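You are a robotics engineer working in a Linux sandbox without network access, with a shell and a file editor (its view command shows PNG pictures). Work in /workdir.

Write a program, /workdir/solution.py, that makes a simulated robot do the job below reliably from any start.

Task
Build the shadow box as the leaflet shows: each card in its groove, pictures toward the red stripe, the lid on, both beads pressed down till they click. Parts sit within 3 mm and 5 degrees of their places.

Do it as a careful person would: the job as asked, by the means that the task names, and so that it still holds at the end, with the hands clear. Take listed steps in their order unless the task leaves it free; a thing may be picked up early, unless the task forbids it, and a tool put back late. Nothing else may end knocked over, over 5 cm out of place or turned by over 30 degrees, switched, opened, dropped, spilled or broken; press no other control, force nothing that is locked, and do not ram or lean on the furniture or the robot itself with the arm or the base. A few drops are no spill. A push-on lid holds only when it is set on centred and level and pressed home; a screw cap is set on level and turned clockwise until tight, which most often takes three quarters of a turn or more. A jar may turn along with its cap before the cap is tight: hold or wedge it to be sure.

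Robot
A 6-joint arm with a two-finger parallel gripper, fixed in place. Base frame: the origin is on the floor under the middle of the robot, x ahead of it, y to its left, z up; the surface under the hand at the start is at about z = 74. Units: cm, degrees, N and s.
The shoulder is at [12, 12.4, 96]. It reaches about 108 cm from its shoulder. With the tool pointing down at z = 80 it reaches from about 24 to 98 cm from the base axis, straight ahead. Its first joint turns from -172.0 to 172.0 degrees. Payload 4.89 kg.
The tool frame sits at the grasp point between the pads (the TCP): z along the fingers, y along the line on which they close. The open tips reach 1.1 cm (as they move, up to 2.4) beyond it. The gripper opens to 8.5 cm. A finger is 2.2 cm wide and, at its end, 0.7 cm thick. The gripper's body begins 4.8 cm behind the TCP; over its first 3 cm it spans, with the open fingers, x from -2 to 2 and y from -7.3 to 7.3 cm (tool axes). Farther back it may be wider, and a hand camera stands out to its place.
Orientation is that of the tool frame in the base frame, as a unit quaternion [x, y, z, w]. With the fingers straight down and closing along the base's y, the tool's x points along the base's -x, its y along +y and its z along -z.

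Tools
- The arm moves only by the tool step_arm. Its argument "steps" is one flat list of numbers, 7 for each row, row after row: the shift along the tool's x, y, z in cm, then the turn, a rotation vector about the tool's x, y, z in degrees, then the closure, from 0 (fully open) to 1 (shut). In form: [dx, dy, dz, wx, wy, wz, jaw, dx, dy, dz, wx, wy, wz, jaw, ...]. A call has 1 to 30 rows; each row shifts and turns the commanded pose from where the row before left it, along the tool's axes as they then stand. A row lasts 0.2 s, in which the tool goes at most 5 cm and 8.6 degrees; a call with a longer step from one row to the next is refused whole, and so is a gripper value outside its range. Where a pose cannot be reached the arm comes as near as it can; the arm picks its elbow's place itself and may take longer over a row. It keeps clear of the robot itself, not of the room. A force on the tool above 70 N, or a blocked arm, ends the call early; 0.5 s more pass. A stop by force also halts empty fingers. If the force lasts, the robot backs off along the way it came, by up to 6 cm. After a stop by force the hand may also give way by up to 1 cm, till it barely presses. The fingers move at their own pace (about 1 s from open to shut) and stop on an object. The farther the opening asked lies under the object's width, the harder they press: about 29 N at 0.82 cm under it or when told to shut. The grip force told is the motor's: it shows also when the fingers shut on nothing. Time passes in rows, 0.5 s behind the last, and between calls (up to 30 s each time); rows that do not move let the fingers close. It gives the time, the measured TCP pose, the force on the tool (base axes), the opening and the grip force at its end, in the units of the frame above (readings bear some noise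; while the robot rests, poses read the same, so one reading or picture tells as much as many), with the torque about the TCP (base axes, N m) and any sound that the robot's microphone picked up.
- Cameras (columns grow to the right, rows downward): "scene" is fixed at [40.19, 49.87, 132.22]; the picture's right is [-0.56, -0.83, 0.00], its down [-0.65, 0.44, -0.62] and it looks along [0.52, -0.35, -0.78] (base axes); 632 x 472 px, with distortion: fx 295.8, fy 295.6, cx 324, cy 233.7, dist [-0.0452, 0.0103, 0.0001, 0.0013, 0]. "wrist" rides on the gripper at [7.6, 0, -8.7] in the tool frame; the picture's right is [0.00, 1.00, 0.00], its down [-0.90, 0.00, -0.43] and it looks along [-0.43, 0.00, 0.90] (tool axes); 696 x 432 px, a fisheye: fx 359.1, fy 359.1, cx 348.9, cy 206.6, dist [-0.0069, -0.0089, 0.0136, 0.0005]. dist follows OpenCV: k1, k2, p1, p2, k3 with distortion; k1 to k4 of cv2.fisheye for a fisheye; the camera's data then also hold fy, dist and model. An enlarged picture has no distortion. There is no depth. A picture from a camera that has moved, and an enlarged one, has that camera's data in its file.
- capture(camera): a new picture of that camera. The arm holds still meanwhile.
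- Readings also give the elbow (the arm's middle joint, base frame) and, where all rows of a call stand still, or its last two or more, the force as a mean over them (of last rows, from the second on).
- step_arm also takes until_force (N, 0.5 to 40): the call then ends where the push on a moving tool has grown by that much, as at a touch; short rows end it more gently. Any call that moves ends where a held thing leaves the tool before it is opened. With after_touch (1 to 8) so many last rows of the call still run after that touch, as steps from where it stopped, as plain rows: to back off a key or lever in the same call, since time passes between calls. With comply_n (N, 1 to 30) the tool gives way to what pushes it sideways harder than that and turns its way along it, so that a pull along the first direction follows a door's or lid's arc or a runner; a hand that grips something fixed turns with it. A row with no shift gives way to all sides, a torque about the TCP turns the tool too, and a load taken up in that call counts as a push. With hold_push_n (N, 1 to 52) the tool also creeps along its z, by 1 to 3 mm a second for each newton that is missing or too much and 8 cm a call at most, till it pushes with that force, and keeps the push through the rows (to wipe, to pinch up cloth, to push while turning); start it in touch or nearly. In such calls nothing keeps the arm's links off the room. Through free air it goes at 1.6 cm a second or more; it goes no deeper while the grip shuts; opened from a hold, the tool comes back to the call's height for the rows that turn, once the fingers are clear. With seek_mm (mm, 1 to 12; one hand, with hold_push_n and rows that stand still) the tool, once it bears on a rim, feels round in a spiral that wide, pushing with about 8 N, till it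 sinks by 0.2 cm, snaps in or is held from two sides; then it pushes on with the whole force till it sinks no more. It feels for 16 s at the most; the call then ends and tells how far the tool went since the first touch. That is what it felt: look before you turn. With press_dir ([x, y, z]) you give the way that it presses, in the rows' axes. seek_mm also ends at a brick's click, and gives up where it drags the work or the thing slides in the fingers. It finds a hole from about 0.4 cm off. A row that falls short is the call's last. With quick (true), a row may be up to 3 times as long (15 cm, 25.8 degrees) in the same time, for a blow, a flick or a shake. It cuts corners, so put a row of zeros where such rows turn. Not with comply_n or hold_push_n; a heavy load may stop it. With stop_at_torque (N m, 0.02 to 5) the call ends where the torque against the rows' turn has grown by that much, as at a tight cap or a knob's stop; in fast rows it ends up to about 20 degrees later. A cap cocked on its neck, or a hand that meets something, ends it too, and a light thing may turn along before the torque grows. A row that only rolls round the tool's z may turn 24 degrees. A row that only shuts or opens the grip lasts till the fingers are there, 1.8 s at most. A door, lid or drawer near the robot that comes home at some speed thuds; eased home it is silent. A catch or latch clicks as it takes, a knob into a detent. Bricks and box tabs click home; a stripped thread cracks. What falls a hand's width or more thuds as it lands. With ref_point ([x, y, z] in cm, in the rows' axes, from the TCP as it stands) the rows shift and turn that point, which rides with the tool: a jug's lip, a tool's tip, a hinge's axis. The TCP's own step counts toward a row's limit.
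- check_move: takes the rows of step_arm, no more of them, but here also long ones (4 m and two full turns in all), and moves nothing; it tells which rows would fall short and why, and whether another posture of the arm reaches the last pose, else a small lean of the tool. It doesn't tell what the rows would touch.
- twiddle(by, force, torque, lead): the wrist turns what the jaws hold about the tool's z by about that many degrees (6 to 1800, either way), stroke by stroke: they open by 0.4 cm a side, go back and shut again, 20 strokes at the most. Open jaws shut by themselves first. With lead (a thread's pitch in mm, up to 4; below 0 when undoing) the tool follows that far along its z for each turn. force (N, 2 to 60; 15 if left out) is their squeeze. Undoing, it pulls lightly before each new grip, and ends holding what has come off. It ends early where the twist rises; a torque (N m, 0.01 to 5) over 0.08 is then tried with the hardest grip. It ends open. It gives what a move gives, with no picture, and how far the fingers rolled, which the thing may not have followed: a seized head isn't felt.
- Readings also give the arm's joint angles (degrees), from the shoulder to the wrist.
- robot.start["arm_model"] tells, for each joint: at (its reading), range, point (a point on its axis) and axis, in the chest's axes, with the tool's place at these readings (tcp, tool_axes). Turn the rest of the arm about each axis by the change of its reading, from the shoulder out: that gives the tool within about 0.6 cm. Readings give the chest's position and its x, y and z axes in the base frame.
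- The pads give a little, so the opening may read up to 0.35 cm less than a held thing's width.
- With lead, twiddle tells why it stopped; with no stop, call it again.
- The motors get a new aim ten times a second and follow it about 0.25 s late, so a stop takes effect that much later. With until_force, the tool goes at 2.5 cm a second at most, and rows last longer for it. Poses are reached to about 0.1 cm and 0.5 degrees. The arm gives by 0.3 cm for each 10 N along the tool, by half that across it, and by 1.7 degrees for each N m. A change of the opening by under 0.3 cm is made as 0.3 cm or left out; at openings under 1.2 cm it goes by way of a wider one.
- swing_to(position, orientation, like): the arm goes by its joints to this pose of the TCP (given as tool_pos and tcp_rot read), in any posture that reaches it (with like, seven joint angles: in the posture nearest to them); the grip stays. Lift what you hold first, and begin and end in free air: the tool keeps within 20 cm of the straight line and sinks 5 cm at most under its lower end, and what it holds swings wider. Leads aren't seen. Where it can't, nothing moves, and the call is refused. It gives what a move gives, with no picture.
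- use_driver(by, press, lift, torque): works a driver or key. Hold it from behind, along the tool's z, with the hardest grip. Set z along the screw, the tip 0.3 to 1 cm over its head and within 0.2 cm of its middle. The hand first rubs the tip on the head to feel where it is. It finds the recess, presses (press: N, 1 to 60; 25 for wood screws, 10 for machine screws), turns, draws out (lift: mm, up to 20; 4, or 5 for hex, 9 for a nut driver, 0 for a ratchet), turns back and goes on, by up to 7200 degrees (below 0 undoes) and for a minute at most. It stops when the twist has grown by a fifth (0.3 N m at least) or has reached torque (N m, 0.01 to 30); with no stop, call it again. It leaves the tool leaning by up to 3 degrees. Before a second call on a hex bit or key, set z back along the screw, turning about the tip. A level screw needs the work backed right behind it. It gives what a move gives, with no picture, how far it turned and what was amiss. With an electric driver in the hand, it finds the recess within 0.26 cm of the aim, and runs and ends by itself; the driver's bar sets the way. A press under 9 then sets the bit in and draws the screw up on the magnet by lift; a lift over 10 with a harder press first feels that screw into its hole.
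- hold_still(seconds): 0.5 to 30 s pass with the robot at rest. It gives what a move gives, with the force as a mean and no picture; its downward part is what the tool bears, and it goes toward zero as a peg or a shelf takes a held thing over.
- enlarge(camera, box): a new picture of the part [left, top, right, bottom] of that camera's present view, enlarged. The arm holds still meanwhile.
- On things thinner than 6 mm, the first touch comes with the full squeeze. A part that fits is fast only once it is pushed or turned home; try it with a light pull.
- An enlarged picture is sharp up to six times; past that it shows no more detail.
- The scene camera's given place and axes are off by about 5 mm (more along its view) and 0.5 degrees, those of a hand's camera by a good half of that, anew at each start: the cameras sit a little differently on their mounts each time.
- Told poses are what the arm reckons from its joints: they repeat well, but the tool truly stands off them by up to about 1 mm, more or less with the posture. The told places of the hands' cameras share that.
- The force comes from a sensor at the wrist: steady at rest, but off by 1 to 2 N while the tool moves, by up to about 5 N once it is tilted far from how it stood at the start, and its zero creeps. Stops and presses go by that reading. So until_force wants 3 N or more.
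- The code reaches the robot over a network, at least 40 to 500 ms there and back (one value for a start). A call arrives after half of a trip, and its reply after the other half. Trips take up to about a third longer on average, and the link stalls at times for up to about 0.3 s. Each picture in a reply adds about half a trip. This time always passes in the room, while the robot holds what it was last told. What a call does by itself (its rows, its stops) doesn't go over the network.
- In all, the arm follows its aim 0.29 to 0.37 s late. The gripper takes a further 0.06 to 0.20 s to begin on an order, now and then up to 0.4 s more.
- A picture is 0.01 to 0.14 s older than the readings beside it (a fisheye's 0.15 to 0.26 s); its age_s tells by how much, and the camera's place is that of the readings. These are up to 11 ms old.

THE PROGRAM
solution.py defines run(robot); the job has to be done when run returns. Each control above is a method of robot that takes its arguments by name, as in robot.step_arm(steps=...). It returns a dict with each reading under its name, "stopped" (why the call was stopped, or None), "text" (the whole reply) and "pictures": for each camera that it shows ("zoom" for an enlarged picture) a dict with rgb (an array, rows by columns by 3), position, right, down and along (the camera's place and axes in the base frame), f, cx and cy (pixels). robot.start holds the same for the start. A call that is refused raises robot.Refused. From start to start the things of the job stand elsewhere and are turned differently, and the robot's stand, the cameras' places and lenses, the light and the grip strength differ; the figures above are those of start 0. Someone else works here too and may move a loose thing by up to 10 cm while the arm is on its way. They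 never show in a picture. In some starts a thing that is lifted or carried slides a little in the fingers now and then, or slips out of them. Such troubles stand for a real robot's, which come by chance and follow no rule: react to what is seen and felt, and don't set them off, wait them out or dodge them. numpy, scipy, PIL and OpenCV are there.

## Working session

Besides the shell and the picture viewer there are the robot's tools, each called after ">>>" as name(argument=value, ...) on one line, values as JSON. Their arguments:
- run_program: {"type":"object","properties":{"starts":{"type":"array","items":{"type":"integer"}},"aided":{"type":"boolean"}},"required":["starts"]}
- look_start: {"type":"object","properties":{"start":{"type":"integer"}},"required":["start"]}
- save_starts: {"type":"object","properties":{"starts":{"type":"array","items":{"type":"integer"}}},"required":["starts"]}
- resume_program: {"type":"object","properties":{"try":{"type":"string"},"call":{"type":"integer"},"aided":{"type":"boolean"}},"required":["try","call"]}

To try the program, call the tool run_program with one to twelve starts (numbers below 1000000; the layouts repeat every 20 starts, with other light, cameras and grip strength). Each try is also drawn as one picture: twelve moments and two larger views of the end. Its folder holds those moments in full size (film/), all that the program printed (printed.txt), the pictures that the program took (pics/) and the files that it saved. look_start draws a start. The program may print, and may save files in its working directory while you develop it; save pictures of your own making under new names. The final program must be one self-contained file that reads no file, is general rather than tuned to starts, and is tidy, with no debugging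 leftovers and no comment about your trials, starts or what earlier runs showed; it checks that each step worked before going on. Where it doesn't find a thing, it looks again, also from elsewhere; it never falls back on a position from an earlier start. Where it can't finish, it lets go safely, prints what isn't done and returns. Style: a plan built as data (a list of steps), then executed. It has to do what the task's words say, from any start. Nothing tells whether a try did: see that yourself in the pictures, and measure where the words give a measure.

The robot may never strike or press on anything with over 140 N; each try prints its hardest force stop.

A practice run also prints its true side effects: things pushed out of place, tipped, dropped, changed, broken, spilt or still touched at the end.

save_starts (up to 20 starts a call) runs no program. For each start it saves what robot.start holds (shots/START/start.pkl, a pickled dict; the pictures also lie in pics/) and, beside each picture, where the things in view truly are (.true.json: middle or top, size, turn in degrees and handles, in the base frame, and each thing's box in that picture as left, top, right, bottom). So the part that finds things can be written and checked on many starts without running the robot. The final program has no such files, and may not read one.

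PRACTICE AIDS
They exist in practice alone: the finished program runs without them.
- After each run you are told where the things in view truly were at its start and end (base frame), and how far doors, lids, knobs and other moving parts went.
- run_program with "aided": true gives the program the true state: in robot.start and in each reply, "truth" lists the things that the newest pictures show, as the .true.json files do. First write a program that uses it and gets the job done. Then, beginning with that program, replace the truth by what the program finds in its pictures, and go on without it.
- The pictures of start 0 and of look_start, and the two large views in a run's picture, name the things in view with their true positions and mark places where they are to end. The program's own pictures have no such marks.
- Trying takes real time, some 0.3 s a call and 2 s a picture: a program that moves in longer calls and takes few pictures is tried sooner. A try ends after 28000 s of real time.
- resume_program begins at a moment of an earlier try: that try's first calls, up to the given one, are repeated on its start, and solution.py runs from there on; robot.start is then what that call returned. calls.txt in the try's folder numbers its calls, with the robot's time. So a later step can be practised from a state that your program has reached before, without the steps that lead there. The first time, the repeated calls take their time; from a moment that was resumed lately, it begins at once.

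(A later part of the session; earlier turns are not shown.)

```bash
cd /workdir && cat src/00_head.py src/10_geometry.py src/20_models.py
```

```text
"""Builds the shadow box: six cards into their grooves, the lid on, both beads pressed home.

Lengths are in cm, angles in degrees, poses are 4 x 4 matrices. The kit's frame has its origin on the
board under the middle of the case, x away from the red stripe, y to the left and z up. A card's frame
has its origin in the card's middle, x toward its top edge and z out of its picture.
"""
from collections import namedtuple
from contextlib import suppress
from copy import copy
from functools import cached_property, lru_cache
from itertools import dropwhile, islice, permutations, product

import cv2
import numpy as np
from numpy.linalg import inv, norm
from scipy.optimize import least_squares
from scipy.spatial.transform import Rotation

# The leaflet's steps. Grooves count from the back; pegs are left (1) and right (-1).
PLAN = [
    ("survey", "case"),
    ("insert_card", "yellow sunset card", 0),
    ("insert_card", "purple hill card", 1),
    ("insert_card", "red town card", 2),
    ("insert_card", "green tree card", 3),
    ("insert_card", "blue river card", 4),
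    ("insert_card", "cream arch card", 5),
    ("put_lid_on", "lid"),
    ("press_bead_on", "first bead", 1),
    ("press_bead_on", "second bead", -1),
]
ATTEMPTS = 12

# ---------------------------------------------------------------- the kit's and the hand's measures

TABLE_Z = 74.0
BOARD_THICKNESS = 1.05
BOARD = (-9.5, 15.5, -42.0, 42.0)
WORK_LIMIT_BACK, WORK_LIMIT_RIGHT = 43.0, -64.0
CASE_HALF = (6.2, 8.1)
CASE_FLOOR, CASE_TOP = 1.6, 11.8
GROOVE_PITCH = 1.9
PEG_Y, PEG_TOP = 7.3, 13.4
STANDS = [(11.5, 29.0), (11.5, -18.0), (2.5, 21.0), (2.5, -18.0), (-6.5, 18.0), (-6.5, -18.0)]
STAND_HEIGHT = 2.4
CARD_HALF, CARD_THICKNESS = (5.0, 6.4), 0.2
LID_THICKNESS, KNOB_RADIUS, KNOB_TOP = 0.6, 1.1, 3.1
LEAFLET_HALF, LEAFLET_DEPTH, LEAFLET_HEIGHT = 21.0, 19.3, 26.5
BEAD_RADIUS = 1.0
BEAD_PROFILE = [(-1.0, 0.8), (-0.71, 0.985), (0.19, 0.995), (0.75, 0.81), (1.02, 0.4), (1.05, 0.02)]

# Looks: the logarithms of red and of blue over green, less those of the board's wood, and how speckled a thing is.
LID_LOOK, BACK_LOOK, BEAD_REDNESS = (0.15, 0.0, 0.04), (-0.045, 0.1, 0.01), 0.57
CARD_LOOKS = {"yellow sunset card": (0.07, -0.6, 0.08), "purple hill card": (0.17, 0.6, 0.04),
              "red town card": (0.76, 0.11, 0.06), "green tree card": (-0.42, -0.32, 0.16),
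              "blue river card": (-0.42, 0.56, 0.04), "cream arch card": (-0.02, 0.06, 0.16)}

# What tells the cards apart: the lines of their windows or prints, as (to the left, above the foot).
WINDOW = [(5.45, 5.4), (5.45, 8.8), (-5.45, 8.8), (-5.45, 5.4)]
CARD_LINES = {
    "yellow sunset card": [[(2.0, 7.7), (1.7, 8.45), (-0.3, 8.45), (-0.6, 7.85), (2.0, 7.7)],
                           [(4.4, 6.95), (4.1, 7.6), (2.1, 7.7), (1.75, 7.0), (4.4, 6.95)],
                           [(5.0, 2.85), (-5.0, 3.1)], [(5.0, 2.1), (-5.0, 2.35)]],
    "purple hill card": [WINDOW, [(5.45, 4.7), (2.75, 6.6), (1.3, 5.4), (0, 4.8), (-1.45, 5.5), (-2.75, 5.0),
                                  (-4.1, 5.8), (-5.45, 5.25)]],
    "red town card": [WINDOW] + [[(5.45 - 1.36 * i, z), (4.77 - 1.36 * i, z + 0.6), (4.09 - 1.36 * i, z)]
                                 for i, z in enumerate((3.65, 4.15, 3.35, 4.65, 3.55, 3.95, 3.15, 3.8))],
    "green tree card": [WINDOW, [(5.0, 2.35), (4.07, 6.0), (3.15, 2.4), (-3.15, 2.4), (-4.07, 5.2), (-5.0, 2.35)]],
    "blue river card": [WINDOW, [(5.2, 1.5), (1.3, 1.5)], [(0.95, 2.1), (0, 3.8), (-0.95, 2.1)],
                        [(-1.3, 1.5), (-5.2, 1.5)]],
    "cream arch card": [[(5.45 * np.cos(a), 6.2 + 2.6 * np.sin(a)) for a in np.linspace(0, np.pi, 13)],
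                        [(5.2, 0.8), (-5.2, 0.8)]],
}

SHOULDER_OFFSET = 12.7
FULL_OPENING, FULL_PUSH = 8.5, 35
TIP, PAD_HALF = 2.4, 1.1
CAMERA_PLACE, CAMERA_PITCH = (7.62, 0.0, -8.68), 25.44


class Trouble(Exception):
    """A step didn't work; it may be tried again."""


# ---------------------------------------------------------------- poses and shapes

def shift(x=0.0, y=0.0, z=0.0):
    T = np.eye(4)
    T[:3, 3] = x, y, z
    return T


def nudge(v):
    """The pose of a shift v[:3] and a rotation vector v[3:6] in degrees."""
    T = shift(*v[:3])
    T[:3, :3] = cv2.Rodrigues(np.radians(np.asarray(v[3:6], float)))[0]
    return T


def nudges(vs):
    poses = np.tile(np.eye(4), (len(vs), 1, 1))
    poses[:, :3, 3], poses[:, :3, :3] = vs[:, :3], Rotation.from_rotvec(vs[:, 3:], degrees=True).as_matrix()
    return poses


def spin(axis, degrees):
    return nudge(degrees * np.eye(6)[3 + "xyz".index(axis)])


def step_between(A, B):
    """The six numbers v with A @ nudge(v) == B."""
    D = inv(A) @ B
    return np.r_[D[:3, 3], Rotation.from_matrix(D[:3, :3]).as_rotvec(degrees=True)]


def carry(T, points):
    return np.asarray(points, float) @ T[:3, :3].T + T[:3, 3]


def carry_all(poses, points):
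    return points @ poses[:, :3, :3].transpose(0, 2, 1) + poses[:, None, :3, 3]


def unit(v):
    return v / (norm(v, axis=-1, keepdims=True) + 1e-12)


def framed(axes, position):
    """The pose with these three axes, made exactly square."""
    u, _, vt = np.linalg.svd(np.transpose(axes))
    T = shift(*position)
    T[:3, :3] = u @ vt
    return T


def pointing_down(heading, lean=0.0):
    """Fingers down and the camera's side toward `heading`; the hand leans to that side by `lean`."""
    return spin("z", heading) @ spin("x", 180) @ spin("y", -lean)


def heading_of(T):
    return np.degrees(np.arctan2(T[1, 0], T[0, 0]))


def tilt_of(T):
    return np.degrees(np.arccos(np.clip(T[2, 2], -1, 1)))


def near(A, B, distance, angle):
    v = step_between(A, B)
    return norm(v[:3]) < distance and norm(v[3:]) < angle


def prism(outline, axis, low, high):
    """Edges and bounding planes (normal, offset) of a convex outline drawn out along an axis."""
    n = len(outline)
    corners = np.zeros((2, n, 3))
    corners[:, :, [i for i in range(3) if i != axis]] = outline
    corners[:, :, axis] = [[min(low, high)], [max(low, high)]]
    following = np.roll(corners, -1, axis=1)
    edges = np.concatenate([np.stack(corners, 1), np.stack([corners, following], 2).reshape(-1, 2, 3)])
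    along = np.eye(3)[axis]
    normals = unit(np.cross(along, following[0] - corners[0]))
    normals *= np.sign(normals[0] @ (corners[0, 0] - corners[0].mean(0)))
    normals = np.vstack([normals, along, -along])
    return edges, np.c_[normals, (corners.reshape(-1, 3) @ normals.T).max(0)]


def block(x0, x1, y0, y1, z0, z1):
    return prism([(x0, y0), (x1, y0), (x1, y1), (x0, y1)], 2, z0, z1)


def ring(x, y, z, radius, n=16):
    a = np.linspace(0, 2 * np.pi, n + 1)
    points = np.c_[np.cos(a), np.sin(a), 0 * a] * radius / np.cos(np.pi / n) + (x, y, z)
    return np.stack([points[:-1], points[1:]], 1)


def moved_solids(T, solids):
    return [np.c_[s[:, :3] @ T[:3, :3].T, s[:, 3] + s[:, :3] @ T[:3, :3].T @ T[:3, 3]] for s in solids]


def distance_to(solids, points):
    """A lower bound of each point's distance from the nearest solid; below zero inside."""
    return np.min([(points @ s[:, :3].T - s[:, 3]).max(-1) for s in solids], axis=0)


def first_hit(eye, rays, solids):
    """How many times its length each ray from the eye runs till it enters a solid."""
    nearest = np.full(len(rays), np.inf)
    for s in solids:
        rate = rays @ s[:, :3].T
        rate[np.abs(rate) < 1e-9] = 1e-9
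        t = (s[:, 3] - 0.012 - s[:, :3] @ eye) / rate
        enters, leaves = np.where(rate < 0, t, 0).max(1), np.where(rate > 0, t, np.inf).min(1)
        nearest = np.where(enters < leaves, np.minimum(nearest, enters), nearest)
    return nearest


class Shape:
    """Points along a thing's edges, and the convex solids that it is made of."""

    def __init__(self, edges, solids, spacing):
        points, tangents = [], []
        for a, b in np.concatenate(edges):
            n = max(1, int(norm(b - a) / spacing))
            points.append(a + np.outer((np.arange(n) + 0.5) / n, b - a))
            tangents.append(np.tile(unit(b - a), (n, 1)))
        self.points, self.tangents, self.solids = np.vstack(points), np.vstack(tangents), solids

    @classmethod
    def of(cls, parts, spacing):
        return cls([p[0] for p in parts], [p[1] for p in parts], spacing)

    def joined(self, other, pose):
        both = copy(self)
        both.points = np.vstack([self.points, carry(pose, other.points)])
        both.tangents = np.vstack([self.tangents, other.tangents @ pose[:3, :3].T])
        both.solids = self.solids + moved_solids(pose, other.solids)
        return both

    def outline(self, view, pose):
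        return self


class RoundShape(Shape):
    """A convex thing without edges: what a view shows of it is its outline."""

    def outline(self, view, pose):
        uv = view.pixels(carry(pose, self.points)).astype(np.float32)
        hull = self.points[cv2.convexHull(uv, returnPoints=False)[:, 0]]
        return Shape([np.stack([hull, np.roll(hull, -1, axis=0)], 1)], [], 0.1)


def case_shape():
    (wide, long), floor, top = CASE_HALF, CASE_FLOOR, CASE_TOP
    parts = [block(-wide, wide, -long, long, 0, floor)]
    for side in (1, -1):
        wall = [(6.48, floor), (long, floor), (long, top - 0.24), (long - 0.15, top), (6.63, top), (6.48, top - 0.24)]
        parts.append(prism([(side * y, z) for y, z in wall], 0, -wide, wide))
        for i in range(-3, 4):
            a, b = np.clip(i * GROOVE_PITCH + np.array([-0.8, 0.8]), -6.15, 6.15)
            rib = [(a, floor), (b, floor), (b, top - 0.38), (b - 0.25, top), (a + 0.25, top), (a, top - 0.38)]
            parts.append(prism(rib, 1, side * 5.88, side * 6.48))
    return Shape.of(parts, 0.35)


def board_shape():
    """The board with the jaws of its stands."""
    top = STAND_HEIGHT
    jaw = np.array([(0.12, 0), (0.93, 0), (0.93, top - 0.14), (0.83, top), (0.22, top), (0.12, top - 0.14)])
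    jaws = [prism(jaw * (a, 1) + (x, 0), 1, y + b * 5.2, y + b * 6.4) for (x, y), a, b in product(STANDS, (1, -1), (1, -1))]
    return Shape.of([block(*BOARD, -BOARD_THICKNESS, 0)] + jaws, 0.6)


def card_block():
    high, wide = CARD_HALF
    return block(-high, high, -wide, wide, -CARD_THICKNESS / 2, CARD_THICKNESS / 2)


def card_lines(lines):
    edges = [[(up - CARD_HALF[0], left, face * CARD_THICKNESS / 2) for left, up in pair]
             for line in lines for pair in zip(line, line[1:]) for face in (1, -1)]
    return Shape([np.array(edges)], [card_block()[1]], 0.25)


def lid_shape():
    """Its origin is the middle of the underside."""
    (wide, long), top = CASE_HALF, LID_THICKNESS
    edges = [block(-wide, wide, -long, long, 0, top)[0]]
    solids = [block(-wide, wide, -1.3, 1.3, 0, top)[1],
              prism(ring(0, 0, 0, KNOB_RADIUS, 8)[:, 0, :2], 2, 0, KNOB_TOP)[1]]
    for side in (1, -1):
        edges += [block(-5, 5, side * 1.3, side * 5.6, 0, top)[0], ring(0, side * PEG_Y, top, 0.405)]
        solids += [block(side * 5, side * wide, -long, long, 0, top)[1],
                   block(-wide, wide, side * 5.6, side * long, 0, top)[1]]
    return Shape(edges, solids, 0.25)


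def bead_shape():
    """Its origin is its middle; the hole is at the bottom."""
    octagon = ring(0, 0, 0, BEAD_RADIUS - 0.05, 8)[:, 0, :2]
    return RoundShape([ring(0, 0, z, radius, 32) for z, radius in BEAD_PROFILE], [prism(octagon, 2, -1, 1)[1]], 1)


def leaflet_shape(margin):
    """Its origin is the middle of the printed face's lower edge."""
    side = [(-margin, 0), (LEAFLET_DEPTH + margin, 0), (LEAFLET_DEPTH / 2, LEAFLET_HEIGHT + 3 * margin)]
    return Shape.of([prism(side, 1, -LEAFLET_HALF - margin, LEAFLET_HALF + margin)], 0.7)


def ground_solids():
    return [block(-200, 200, -200, 200, -50, -BOARD_THICKNESS)[1], block(*BOARD, -2, 0)[1]]


def fitting_solids():
    """The stands in the rough, and the bounds of the place of work."""
    parts = [block(WORK_LIMIT_BACK, 200, -200, 200, 0, 200), block(-20, 200, -200, WORK_LIMIT_RIGHT, 0, 200)]
    for (x, y), s in product(STANDS, (1, -1)):
        parts.append(block(x - 0.93, x + 0.93, y + s * 5.2, y + s * 6.4, 0, STAND_HEIGHT))
    return [solid for _, solid in parts]


def rough_case_shape():
    wide, long = CASE_HALF
    parts = [block(-wide, wide, -long, long, 0, CASE_FLOOR)]
    for s in (1, -1):
        parts += [block(-wide, wide, s * 5.88, s * long, 0, CASE_TOP),
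                  block(-0.35, 0.35, s * PEG_Y - 0.35, s * PEG_Y + 0.35, 0, PEG_TOP)]
    return Shape.of(parts, 1)


def tip_reach(opening):
    return TIP - 1.3 * (opening / FULL_OPENING) ** 3


def finger_solids(opening):
    """What the fingers hide from the hand's camera, in the tool's frame."""
    half, tip = opening / 2, tip_reach(opening)
    solids = [block(-4, 2.4, -4, 4, -9, -4.3)[1]]
    for side in (1, -1):
        solids += [block(-1.2, 1.2, side * (half - 0.1), side * (half + 1.5), tip - 4.2, tip + 0.1)[1],
                   block(-2.1, 2.1, side * (half - 1.2), side * (half + 3.4), -8, tip - 3.7)[1]]
    return solids


@lru_cache
def hand_balls(opening):
    """Balls (x, y, z, radius) that fill the hand, in the tool's frame."""
    half, tip, share = opening / 2, tip_reach(opening), opening / FULL_OPENING
    knuckles = np.linspace((half + 1.3, tip - 3.6), (half + 2.55, tip - 5.05), 3).tolist()
    knuckles += np.linspace(knuckles[-1], (5.55 + 0.7 * share, -6.35 - 2.4 * share), 4).tolist()
    finger = [*product((-1.1, 1.1), (half, half + 0.6), [tip], [0]),
              *product(np.linspace(-0.8, 0.8, 4), [half + 0.3], tip - np.arange(0.3, 3.7, 0.5), [0.3]),
              *product((-0.6, 0.6), [half + 0.9], tip - np.arange(1.4, 3.7, 0.7), [0.5]),
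              *[(x, y, z, 0.9) for x in (-1, 1) for y, z in knuckles]]
    body = [*product((-0.7, 0.7), np.linspace(-3.6, 3.6, 5), (-6.1, -8), [1.4]),
            *product([0], [0], np.arange(-9.5, -27, -2), [4.4]),
            *product((5, 6.8, 8.6, 10.4), (-1.2, 1.2), (-8.4, -10.4, -12.4), [1.5]),
            *product([-4.5], (-1, 1), (-8, -10.5), [1.8])]
    return np.vstack([finger, np.array(finger) * (1, -1, 1, 1), body])


CASE, LID, BEAD, LEAFLET = case_shape(), lid_shape(), bead_shape(), leaflet_shape(0)
CARD, ROUGH_CASE = Shape.of([card_block()], 0.25), rough_case_shape()
CLOSED_CASE = CASE.joined(LID, shift(z=CASE_TOP))
CARD_MARKS = {name: card_lines(lines) for name, lines in CARD_LINES.items()}
BARE_BOARD, BOARD_WITH_STANDS = Shape.of([block(*BOARD, -BOARD_THICKNESS, 0)], 0.8), board_shape()
GROUND, FITTINGS = ground_solids(), fitting_solids()
MOUNT = shift(*CAMERA_PLACE) @ spin("y", -CAMERA_PITCH) @ spin("z", 90)
UPRIGHT = shift(z=CARD_HALF[0]) @ spin("y", -90)
BEAD_RESTS = [np.eye(4), spin("y", 180)] + [spin("z", a) @ spin("y", b) for a in range(0, 360, 30) for b in (90, 148)]
FLIPS = [np.eye(4), spin("x", 180), spin("y", 180), spin("z", 180)]
```

```bash
cd /workdir && cat src/50_arm.py src/55_bench.py
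```

```text
# ---------------------------------------------------------------- the arm

class Chain:
    """The arm's joints, to tell beforehand whether and in which posture a path can be followed."""

    def __init__(self, start):
        model = start["arm_model"]
        chest = framed(start["chest axes"], start["chest position"])
        self.used = np.flatnonzero(np.any(model["axis"], axis=1))
        self.rest, self.limits = np.array(model["at"])[self.used], np.array(model["range"])[self.used]
        self.points = carry(chest, np.array(model["point"])[self.used])
        self.axes = np.array(model["axis"])[self.used] @ chest[:3, :3].T
        self.tool = chest @ framed(model["tool_axes"], model["tcp"])

    def posture(self, joints):
        """The tool's pose, and a point and the direction of each joint's axis."""
        T, points, axes = np.eye(4), [], []
        for point, axis, turn in zip(self.points, self.axes, joints - self.rest):
            points.append(carry(T, point))
            axes.append(T[:3, :3] @ axis)
            T = T @ nudge([*point, *axis * turn]) @ shift(*-point)
        return T @ self.tool, np.array(points), np.array(axes)

    def reach(self, target, joints):
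        """The joint angles for a pose near the given ones, or None."""
        for _ in range(8):
            T, points, axes = self.posture(joints)
            error = (step_between(T, target).reshape(2, 3) @ T[:3, :3].T).ravel()
            J = np.vstack([np.radians(np.cross(axes, T[:3, 3] - points)).T, axes.T])
            if np.abs(error).max() < 0.05:
                inside = np.all((joints > self.limits[:, 0] + 4) & (joints < self.limits[:, 1] - 4))
                return joints if inside and np.linalg.svd(J, compute_uv=False)[-1] > 0.06 else None
            joints = joints + np.linalg.solve(J.T @ J + 1e-3 * np.eye(6), J.T @ error)
        return None

    def follow(self, path, joints):
        """The joint angles along a path, or None where it leaves the reach or whips a joint round."""
        postures = []
        for target in path:
            before, joints = joints, self.reach(target, joints)
            if joints is None or np.abs(joints - before).max() > 25:
                return None
            postures.append(joints)
        return postures

    def wrist_points(self, joints):
        """Points along the forearm and the wrist."""
        points = self.posture(joints)[1][2:]
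        return np.concatenate([np.linspace(a, b, 5) for a, b in zip(points, points[1:])])


def line(A, B, stride, turn=7.5):
    """Poses from A (left out) to B on a straight line. The hand twists the way that spares its last joint."""
    def split(T):
        arm = np.degrees(np.arctan2(T[1, 3], T[0, 3]) - np.arcsin(SHOULDER_OFFSET / max(np.hypot(*T[:2, 3]), 20)))
        twist = np.degrees(np.arctan2(T[1, 0] + T[0, 1], T[0, 0] - T[1, 1]))
        return np.r_[T[:3, 3], arm + (twist - arm) % 360, step_between(pointing_down(twist), T)[3:]]

    a, b = split(A), split(B)
    if norm(step_between(A, B)[3:]) < 20:
        b[3] = a[3] + (b[3] - a[3] + 180) % 360 - 180
    n = int(max(norm((b - a)[:3]) / stride, norm((b - a)[3:]) / turn)) + 1
    return [shift(*v[:3]) @ pointing_down(v[3]) @ nudge([0, 0, 0, *v[4:]]) for v in np.linspace(a, b, n + 1)[1:]]


def route(A, B, height):
    """The three legs of a way from A to B: straight up to the height, across, and straight down."""
    corners = [A] + [shift(z=max(0, height - T[2, 3])) @ T for T in (A, B)] + [B]
    return [[] if np.allclose(P, Q) else line(P, Q, stride) for P, Q, stride in zip(corners, corners[1:], (2, 3, 2))]


class Arm:
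    """Moves the tool through poses, works the fingers and takes the pictures."""

    def __init__(self, robot):
        self.robot, self.reading, self.chain = robot, robot.start, Chain(robot.start)
        self.jaw, self.clicked, self.offset = 0.0, False, np.zeros(3)
        self.lens, self.cast = np.zeros(7), np.zeros(3, np.float32)

    @property
    def pose(self):
        axes = Rotation.from_quat(self.reading["tcp_rot"]).as_matrix().T
        return framed(axes, self.reading["tool_pos"] + self.offset)

    @property
    def joints(self):
        return np.array(self.reading["joint angles"])[self.chain.used]

    @property
    def opening(self):
        return self.reading["gripper_width"]

    @property
    def force(self):
        return np.array(self.reading.get("mean force", self.reading["force"]))

    def follow(self, path, **options):
        """Runs through the poses. Returns whether something in the way stopped the hand."""
        poses = [self.pose] + list(path)
        rows = [[*step_between(A, B), self.jaw] for A, B in zip(poses, poses[1:])]
        for i in range(0, len(rows), 30):
            self.reading = self.robot.step_arm(steps=np.ravel(rows[i:i + 30]).tolist(), **options)
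            self.clicked |= "snap" in self.reading["text"]
            if "left the tool" in (self.reading["stopped"] or ""):
                raise Trouble("it slipped out of the fingers")
            if self.reading["stopped"]:
                return True
        return False

    def slide(self, target, stride=1.5, force=None):
        """Goes straight to a pose, or until it meets the force. Returns whether it did."""
        return self.follow(line(self.pose, target, stride), **({"until_force": force} if force else {}))

    def rise(self, by, stride=1.5, force=None):
        return self.slide(shift(z=by) @ self.pose, stride, force)

    def lower(self, by, stride, force):
        return self.rise(-by, stride, force)

    def settle(self, target, point):
        """Brings the tool to a pose, and then a point of it (tool's frame) exactly to its place."""
        self.slide(target, 1.0)
        for _ in range(3):
            error = carry(target, point) - carry(self.pose, point)
            if norm(error) < 0.025:
                break
            self.slide(shift(*error) @ self.pose)

    def press_till_click(self):
        """Presses down ever harder and eases off again. Returns whether it clicked or bore the full push."""
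        for _ in range(8):
            if not self.clicked and self.force[2] < FULL_PUSH:
                self.rise(-0.25, 0.1)
        push = max(self.force[2], 0)
        self.rise(0.025 * push, 0.2)
        return self.clicked or push >= FULL_PUSH

    def open_to(self, opening):
        self.jaw = float(np.clip(1 - opening / FULL_OPENING, 0, 1))
        self.reading = self.robot.step_arm(steps=[0, 0, 0, 0, 0, 0, self.jaw] * 3)

    def look(self, points=None, margin=0.0):
        """A picture of the hand's camera; with points, an enlarged one that takes them in with a margin."""
        self.reading = self.robot.hold_still(seconds=0.5)
        if points is None:
            picture = self.robot.capture(camera="wrist")["pictures"]["wrist"]
        else:
            whole = View(self.robot.start["pictures"]["wrist"], lens=self.lens)
            whole.told = self.pose @ MOUNT
            uv = whole.pixels(points)
            half = min(np.ptp(uv, axis=0).max() / 2 + 10 + margin * whole.scale(points[0]), whole.size.min() / 2)
            middle = np.clip((uv.min(0) + uv.max(0)) / 2, half, whole.size - half)
            box = [int(v) for v in (*middle - half, *middle + half)]
            picture = self.robot.enlarge(camera="wrist", box=box)["pictures"]["zoom"]
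        view = View(picture, self.opening, self.lens, self.cast)
        self.offset = view.tool[:3, 3] - self.reading["tool_pos"]
        return view

    def look_from_room(self):
        return View(self.robot.capture(camera="scene")["pictures"]["scene"])


# ---------------------------------------------------------------- the place of work

HOVER = 3.0
FEELING_ROUND = [(0, 0), (0, 0), (0, 1), (0, -1), (1, 0), (-1, 0), (1, 1), (-1, -1), (1, -1), (-1, 1)]


class Part:
    """A loose thing and where it was seen last."""

    def __init__(self, shape, name=None):
        self.shape, self.name, self.pose = shape, name, None
        self.sure, self.done = False, False

    def points(self, pose=None):
        return carry(self.pose if pose is None else pose, self.shape.points)


# A way to take a part, in the part's frame: the tool's pose as the fingers shut, where its approach starts,
# its pose once the part has settled in the grip, and (in the base frame) poses that the part may be put down in.
Grasp = namedtuple("Grasp", "pose before hold goals")


def viewpoint(target, heading, lean, distance):
    """The tool's pose from which the hand's camera sees the target well clear of the fingers."""
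    sight = np.add(CAMERA_PLACE, distance * np.array([-0.26, 0, 0.965]))
    return shift(*target) @ pointing_down(heading, lean) @ shift(*-sight)


class Bench:
    """Knows where things are, and moves the hand between them."""

    def __init__(self, robot):
        self.arm, self.kit = Arm(robot), np.eye(4)
        self.parts = {name: Part(CARD, name) for name in CARD_LINES}
        self.parts.update({"lid": Part(LID), "first bead": Part(BEAD), "second bead": Part(BEAD),
                           "leaflet": Part(leaflet_shape(0.5)), "case": Part(ROUGH_CASE)})
        self.case, self.beads = self.parts["case"], [part for part in self.parts.values() if part.shape is BEAD]
        self.held, self.in_hand, self.failed = None, None, []
        self.troubles, self.attempt = (Trouble, robot.Refused), 0

    def loose(self, *left_out):
        """The solids of the loose things."""
        parts = [part for part in self.parts.values() if part.pose is not None and part not in left_out]
        poses = [self.arm.pose @ self.in_hand if part is self.held else part.pose for part in parts]
        return [solid for part, pose in zip(parts, poses) for solid in moved_solids(pose, part.shape.solids)]

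    def things(self, *left_out):
        return moved_solids(self.kit, FITTINGS) + self.loose(*left_out)

    def ground(self):
        return moved_solids(self.kit, GROUND)

    def room(self, poses, opening, *left_out, load=()):
        """For each pose of the tool, how far the hand and its load stay from everything else."""
        balls = np.vstack([hand_balls(round(opening, 1)), np.insert(np.reshape(load, (-1, 3)), 3, 0.8, axis=1)])
        points = carry_all(np.reshape(poses, (-1, 4, 4)), balls[:, :3])
        return (distance_to(self.ground() + self.things(self.held, *left_out), points) - balls[:, 3]).min(1)

    def wrist_room(self, postures):
        wrist = np.vstack([self.arm.chain.wrist_points(posture) for posture in postures])
        return distance_to(self.ground() + self.things(self.held), wrist).min()

    def way(self, start, joints, target, opening, *left_out, load=()):
        """A free path that the arm can follow and the joint angles at its end, or None."""
        if any(near(target, pose, 0.5, 4) for pose in self.failed):
            return None
        ends = min(self.room([start, target], opening, *left_out).min() - 0.1, 0.3)
        routes = (route(start, target, self.kit[2, 3] + height) for height in (0, 10, 15, 19, 23, 27, 32, 38, 44))
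        free = (up + across + down for up, across, down in routes
                if self.room(across + [(up or [start])[-1]], opening, *left_out, load=load).min() > 0.8
                and self.room(up + down + [target], opening, *left_out).min() > ends)
        for path in islice(free, 3):
            postures = self.arm.chain.follow([start] + path, joints)
            if postures and self.wrist_room(postures[::-2]) > min(7, self.wrist_room([joints]) - 0.5):
                return path, postures[-1]
        return None

    def try_to_go(self, target):
        """Travels to the pose if there is a free way. Returns whether there was."""
        arm = self.arm
        load = () if self.held is None else self.held.points(self.in_hand)[::4]
        way = self.way(arm.pose, arm.joints, target, arm.opening, load=load)
        if way and (arm.follow(way[0]) or not near(arm.pose, target, 1, 3)):
            self.failed.append(target)
            raise Trouble("the hand was stopped on its way")
        return bool(way)

    def go(self, targets):
        """Travels to the first of the poses that there is a way to, and returns its number."""
        for i, target in enumerate(targets):
            if self.room(target, self.arm.opening)[0] > 0.1 and self.try_to_go(target):
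                return i
        raise Trouble("the hand can't get there")

    def look_from(self, sides, count, points, distance, in_sight=0.0, margin=0.0):
        """Pictures of the points from the first so many sides (heading, lean) that the arm gets to."""
        views, middle = [], (points.min(0) + points.max(0)) / 2
        for heading, lean in sides:
            pose = viewpoint(middle, heading_of(self.kit) + heading, lean, distance)
            eye = carry(pose, CAMERA_PLACE)
            free = np.mean(first_hit(eye, points - eye, self.things()) > 0.9)
            if len(views) < count and free >= in_sight and self.room(pose, FULL_OPENING)[0] > 1.5 and self.try_to_go(pose):
                if self.arm.jaw:
                    self.arm.open_to(FULL_OPENING)
                views.append(self.arm.look(points, margin))
        return views

    def look_round(self, place):
        """Wide pictures of the surroundings of a place, from several sides."""
        points = ring(*place[:2], self.kit[2, 3] + 3, 19)[:, 0]
        sides = [(180, 20), (125, 5), (235, 5), (180, -10), (90, 0), (270, 0), (150, 20), (210, 20), (90, -20), (270, -20)]
        return self.look_from(sides, 4, points, 46)

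    def move_case(self, pose):
        """Notes where the case stands, with all that is fitted to it."""
        motion = pose @ inv(self.case.pose)
        for part in self.parts.values():
            if part.done or part is self.case:
                part.pose = motion @ part.pose

    def find_kit(self):
        """Finds the board from afar, then it and the case from close by, and tunes the hand's camera on the case."""
        arm = self.arm
        kit, support = find_board(arm.look_from_room())
        self.kit = self.case.pose = kit if support > 0.4 else shift(60, 0, TABLE_Z + BOARD_THICKNESS)
        arm.open_to(FULL_OPENING)
        for x, y in ((-12, 0), (-12, 25), (-12, -25), (-22, 0)):
            if self.try_to_go(self.kit @ shift(x, y, 38) @ pointing_down(180)):
                view = arm.look()
                kit, support = max((fit_pose([view], BARE_BOARD, guess, [3, 3, 0.3, 0.01, 0.01, 3], (20, 12, 8, 5, 3))
                                    for guess in (self.kit, find_board(view)[0])), key=score_of)
                if support > 0.45:
                    break
        else:
            raise Trouble("the board wasn't found")
        self.kit = self.case.pose = kit
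        wood = view.sample(view.pixels(carry(kit, np.linspace(BARE_BOARD.points, BARE_BOARD.points / 2, 5)[1:])))
        arm.cast = arm.cast + np.median(wood - wood[..., 1:2], axis=(0, 1))
        self.parts["leaflet"].pose, _ = find_leaflet(View(view.picture, arm.opening, cast=arm.cast), kit)
        self.fit_case([view], 0.5)
        sides = [(145, 25), (215, 25), (270, -5), (90, -5), (180, 10), (180, 30)]
        views = self.look_from(sides, 4, self.case.points(), 29 + self.attempt)
        if len(views) < 3:
            raise Trouble("the hand can't get round the case")
        lens, case, support = calibrate(views, self.case.pose, self.loose(self.case))
        if support < 0.45:
            raise Trouble("the views of the case don't agree")
        arm.lens, self.case.pose = lens, case
        self.kit = case if near(kit, case, 1.2, 2) else shift(z=case[2, 3] - kit[2, 3]) @ kit

    def fit_board(self, views):
        spread = [0.3, 0.3, 1e-3, 1e-3, 1e-3, 0.4]
        kit, support = fit_pose(views, BOARD_WITH_STANDS, self.kit, spread, (12, 8, 5, 3, 2), self.loose())
        if support > 0.35:
            self.kit = kit

    def fit_case(self, views, needed):
        """Measures anew just where the case stands, seeking it farther off if it has moved."""
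        lid, cover = self.parts["lid"], self.loose(self.case, *[part for part in self.parts.values() if part.done])
        shape, spread = CLOSED_CASE if lid.done else CASE, np.array([0.3, 0.3, 1e-3, 1e-3, 1e-3, 0.6])
        fits = [fit_pose(views, shape, self.case.pose, spread, (7, 5, 3, 2), cover)]
        for factor, blur, tries in ((2, 0.3, 2000), (16, 0.8, 20000)):
            if fits[-1][1] < needed:
                fits.append(search_pose(views, shape, self.case.pose, factor * spread, blur, cover, tries))
        pose, support = max(fits, key=score_of)
        if support < 0.35:
            raise Trouble("the case isn't where it was")
        self.move_case(pose)

    def track_case(self):
        """Looks at the case from where the hand is, and returns that view. The case must be close to where it was."""
        before, view = self.case.pose, self.arm.look(np.vstack([self.case.points(), self.arm.pose[:3, 3]]))
        self.fit_case([view], 0.5)
        if not near(before, self.case.pose, 1, 4):
            raise Trouble("the case has been moved")
        return view

    def choose_grasp(self, part, opening, release, grasps):
        """The first of the grasps, with a goal of it, that the hand has room and reach for; else None."""
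        arm, grasps = self.arm, list(grasps)
        for first in range(0, len(grasps), 60):
            batch = grasps[first:first + 60]
            for grasp, room in zip(batch, self.room([part.pose @ grasp.pose for grasp in batch], opening, part)):
                before = part.pose @ grasp.before
                approach = room > 0.03 and line(before, part.pose @ grasp.pose, 0.7)
                if not approach or self.room([before] + approach, opening, part).min() < 0.03:
                    continue
                goals = [goal for goal in grasp.goals if self.room(goal @ grasp.hold, release, part)[0] > 0]
                way = goals and self.way(arm.pose, arm.joints, before, opening)
                postures = way and arm.chain.follow(approach, way[1])
                load = part.points(inv(grasp.hold))[::4]
                for goal in goals[:6] if postures else ():
                    if self.way(approach[-1], postures[-1], goal @ grasp.hold, release, part, load=load):
                        return grasp, goal
        return None

    def take(self, part, opening, grasp, widths, look_again, margin=0.0):
        """Goes to the part, measures it once more, grips it and lifts it a little."""
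        arm = self.arm
        arm.open_to(opening)
        self.go([part.pose @ grasp.before])
        pose, support = look_again(arm.look(part.points(), margin))
        if support < 0.3 or norm(pose[:3, 3] - part.pose[:3, 3]) > 0.8:
            raise Trouble("it isn't where it was")
        part.pose = pose
        arm.settle(pose @ grasp.before, [0, 0, TIP])
        if arm.slide(pose @ grasp.pose, 0.4, force=4) and not near(arm.pose, pose @ grasp.pose, 0.3, 3):
            self.failed.append(pose @ grasp.before)
            arm.slide(pose @ grasp.before)
            raise Trouble("the fingers met something")
        arm.open_to(0)
        if not widths[0] < arm.opening < widths[1]:
            arm.open_to(opening)
            arm.slide(pose @ grasp.before)
            raise Trouble("the fingers missed it")
        self.held, self.in_hand = part, inv(grasp.hold)
        if arm.rise(2.5, 0.5, force=8) and arm.rise(1.5, 0.5, force=8):
            self.failed.append(pose @ grasp.before)
            arm.slide(pose @ grasp.pose, 0.5, force=25)
            self.let_go(opening)
            raise Trouble("it is caught")

    def note_held(self, pose, support):
        """Notes how the held part was seen to sit in the fingers."""
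        if support < 0.3:
            raise Trouble("it has slid too far in the fingers")
        self.in_hand = inv(self.arm.pose) @ pose

    def held_pose(self):
        return self.arm.pose @ self.in_hand

    def height_over(self, goal):
        return (self.held_pose() - goal)[2, 3]

    def sink(self, goal, height, stride):
        """Lowers the held part to a height over the goal, also past a mere rub. Returns whether it met a stop."""
        for _ in range(4):
            before = self.height_over(goal)
            if self.arm.opening < 0.1:
                raise Trouble("it slipped out of the fingers")
            if not self.arm.lower(before - height, stride, 4.5):
                return False
            if self.height_over(goal) < 0.15 or self.height_over(goal) > before - 0.15:
                break
        return True

    def fit_in(self, place, measure, depth, step):
        """Lowers the held part into a place that deep, feeling round in steps where it stands up on a rim.

        Before each go, `measure` looks from just above; `place` tells the pose that the part is to have.
        """
        for x, y in FEELING_ROUND:
            self.go([shift(z=depth + HOVER) @ place() @ inv(self.in_hand)])
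            measure()
            goal = shift(*self.kit[:3, :3] @ (step * x, step * y, 0)) @ place()
            foot = carry(inv(goal), [*goal[:2, 3], self.held.points(goal)[:, 2].min()])
            self.arm.settle(shift(z=depth + HOVER - 0.8) @ goal @ inv(self.in_hand), carry(self.in_hand, foot))
            legs = [(depth - 1, 0.12), (1.5, 0.5)] * (depth > 3) + [(-1, 0.1)]
            any(self.sink(goal, height, stride) for height, stride in legs)
            if self.height_over(goal) < min(depth - 0.5, 2.5):
                return
            slid = max(self.height_over(goal) - depth, 0)
            self.in_hand = inv(self.arm.pose) @ shift(z=-slid) @ self.held_pose()
            self.arm.rise(depth + HOVER - self.height_over(goal), 0.7)
        raise Trouble("it doesn't go into its place")

    def let_go(self, opening):
        """Opens the fingers and draws them back."""
        self.held.pose, self.held = self.held_pose(), None
        self.arm.open_to(opening)
        self.arm.slide(self.arm.pose @ shift(z=-3), 0.7)

    def set_down(self, goal, opening):
        """Carries the held part over the goal, lowers it till it rests and lets go."""
        self.go([shift(z=2.5) @ goal @ inv(self.in_hand)])
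        self.arm.settle(shift(z=2.5) @ goal @ inv(self.in_hand), self.in_hand[:3, 3])
        self.arm.lower(3.3, 0.15, 3)
        self.let_go(opening)
```

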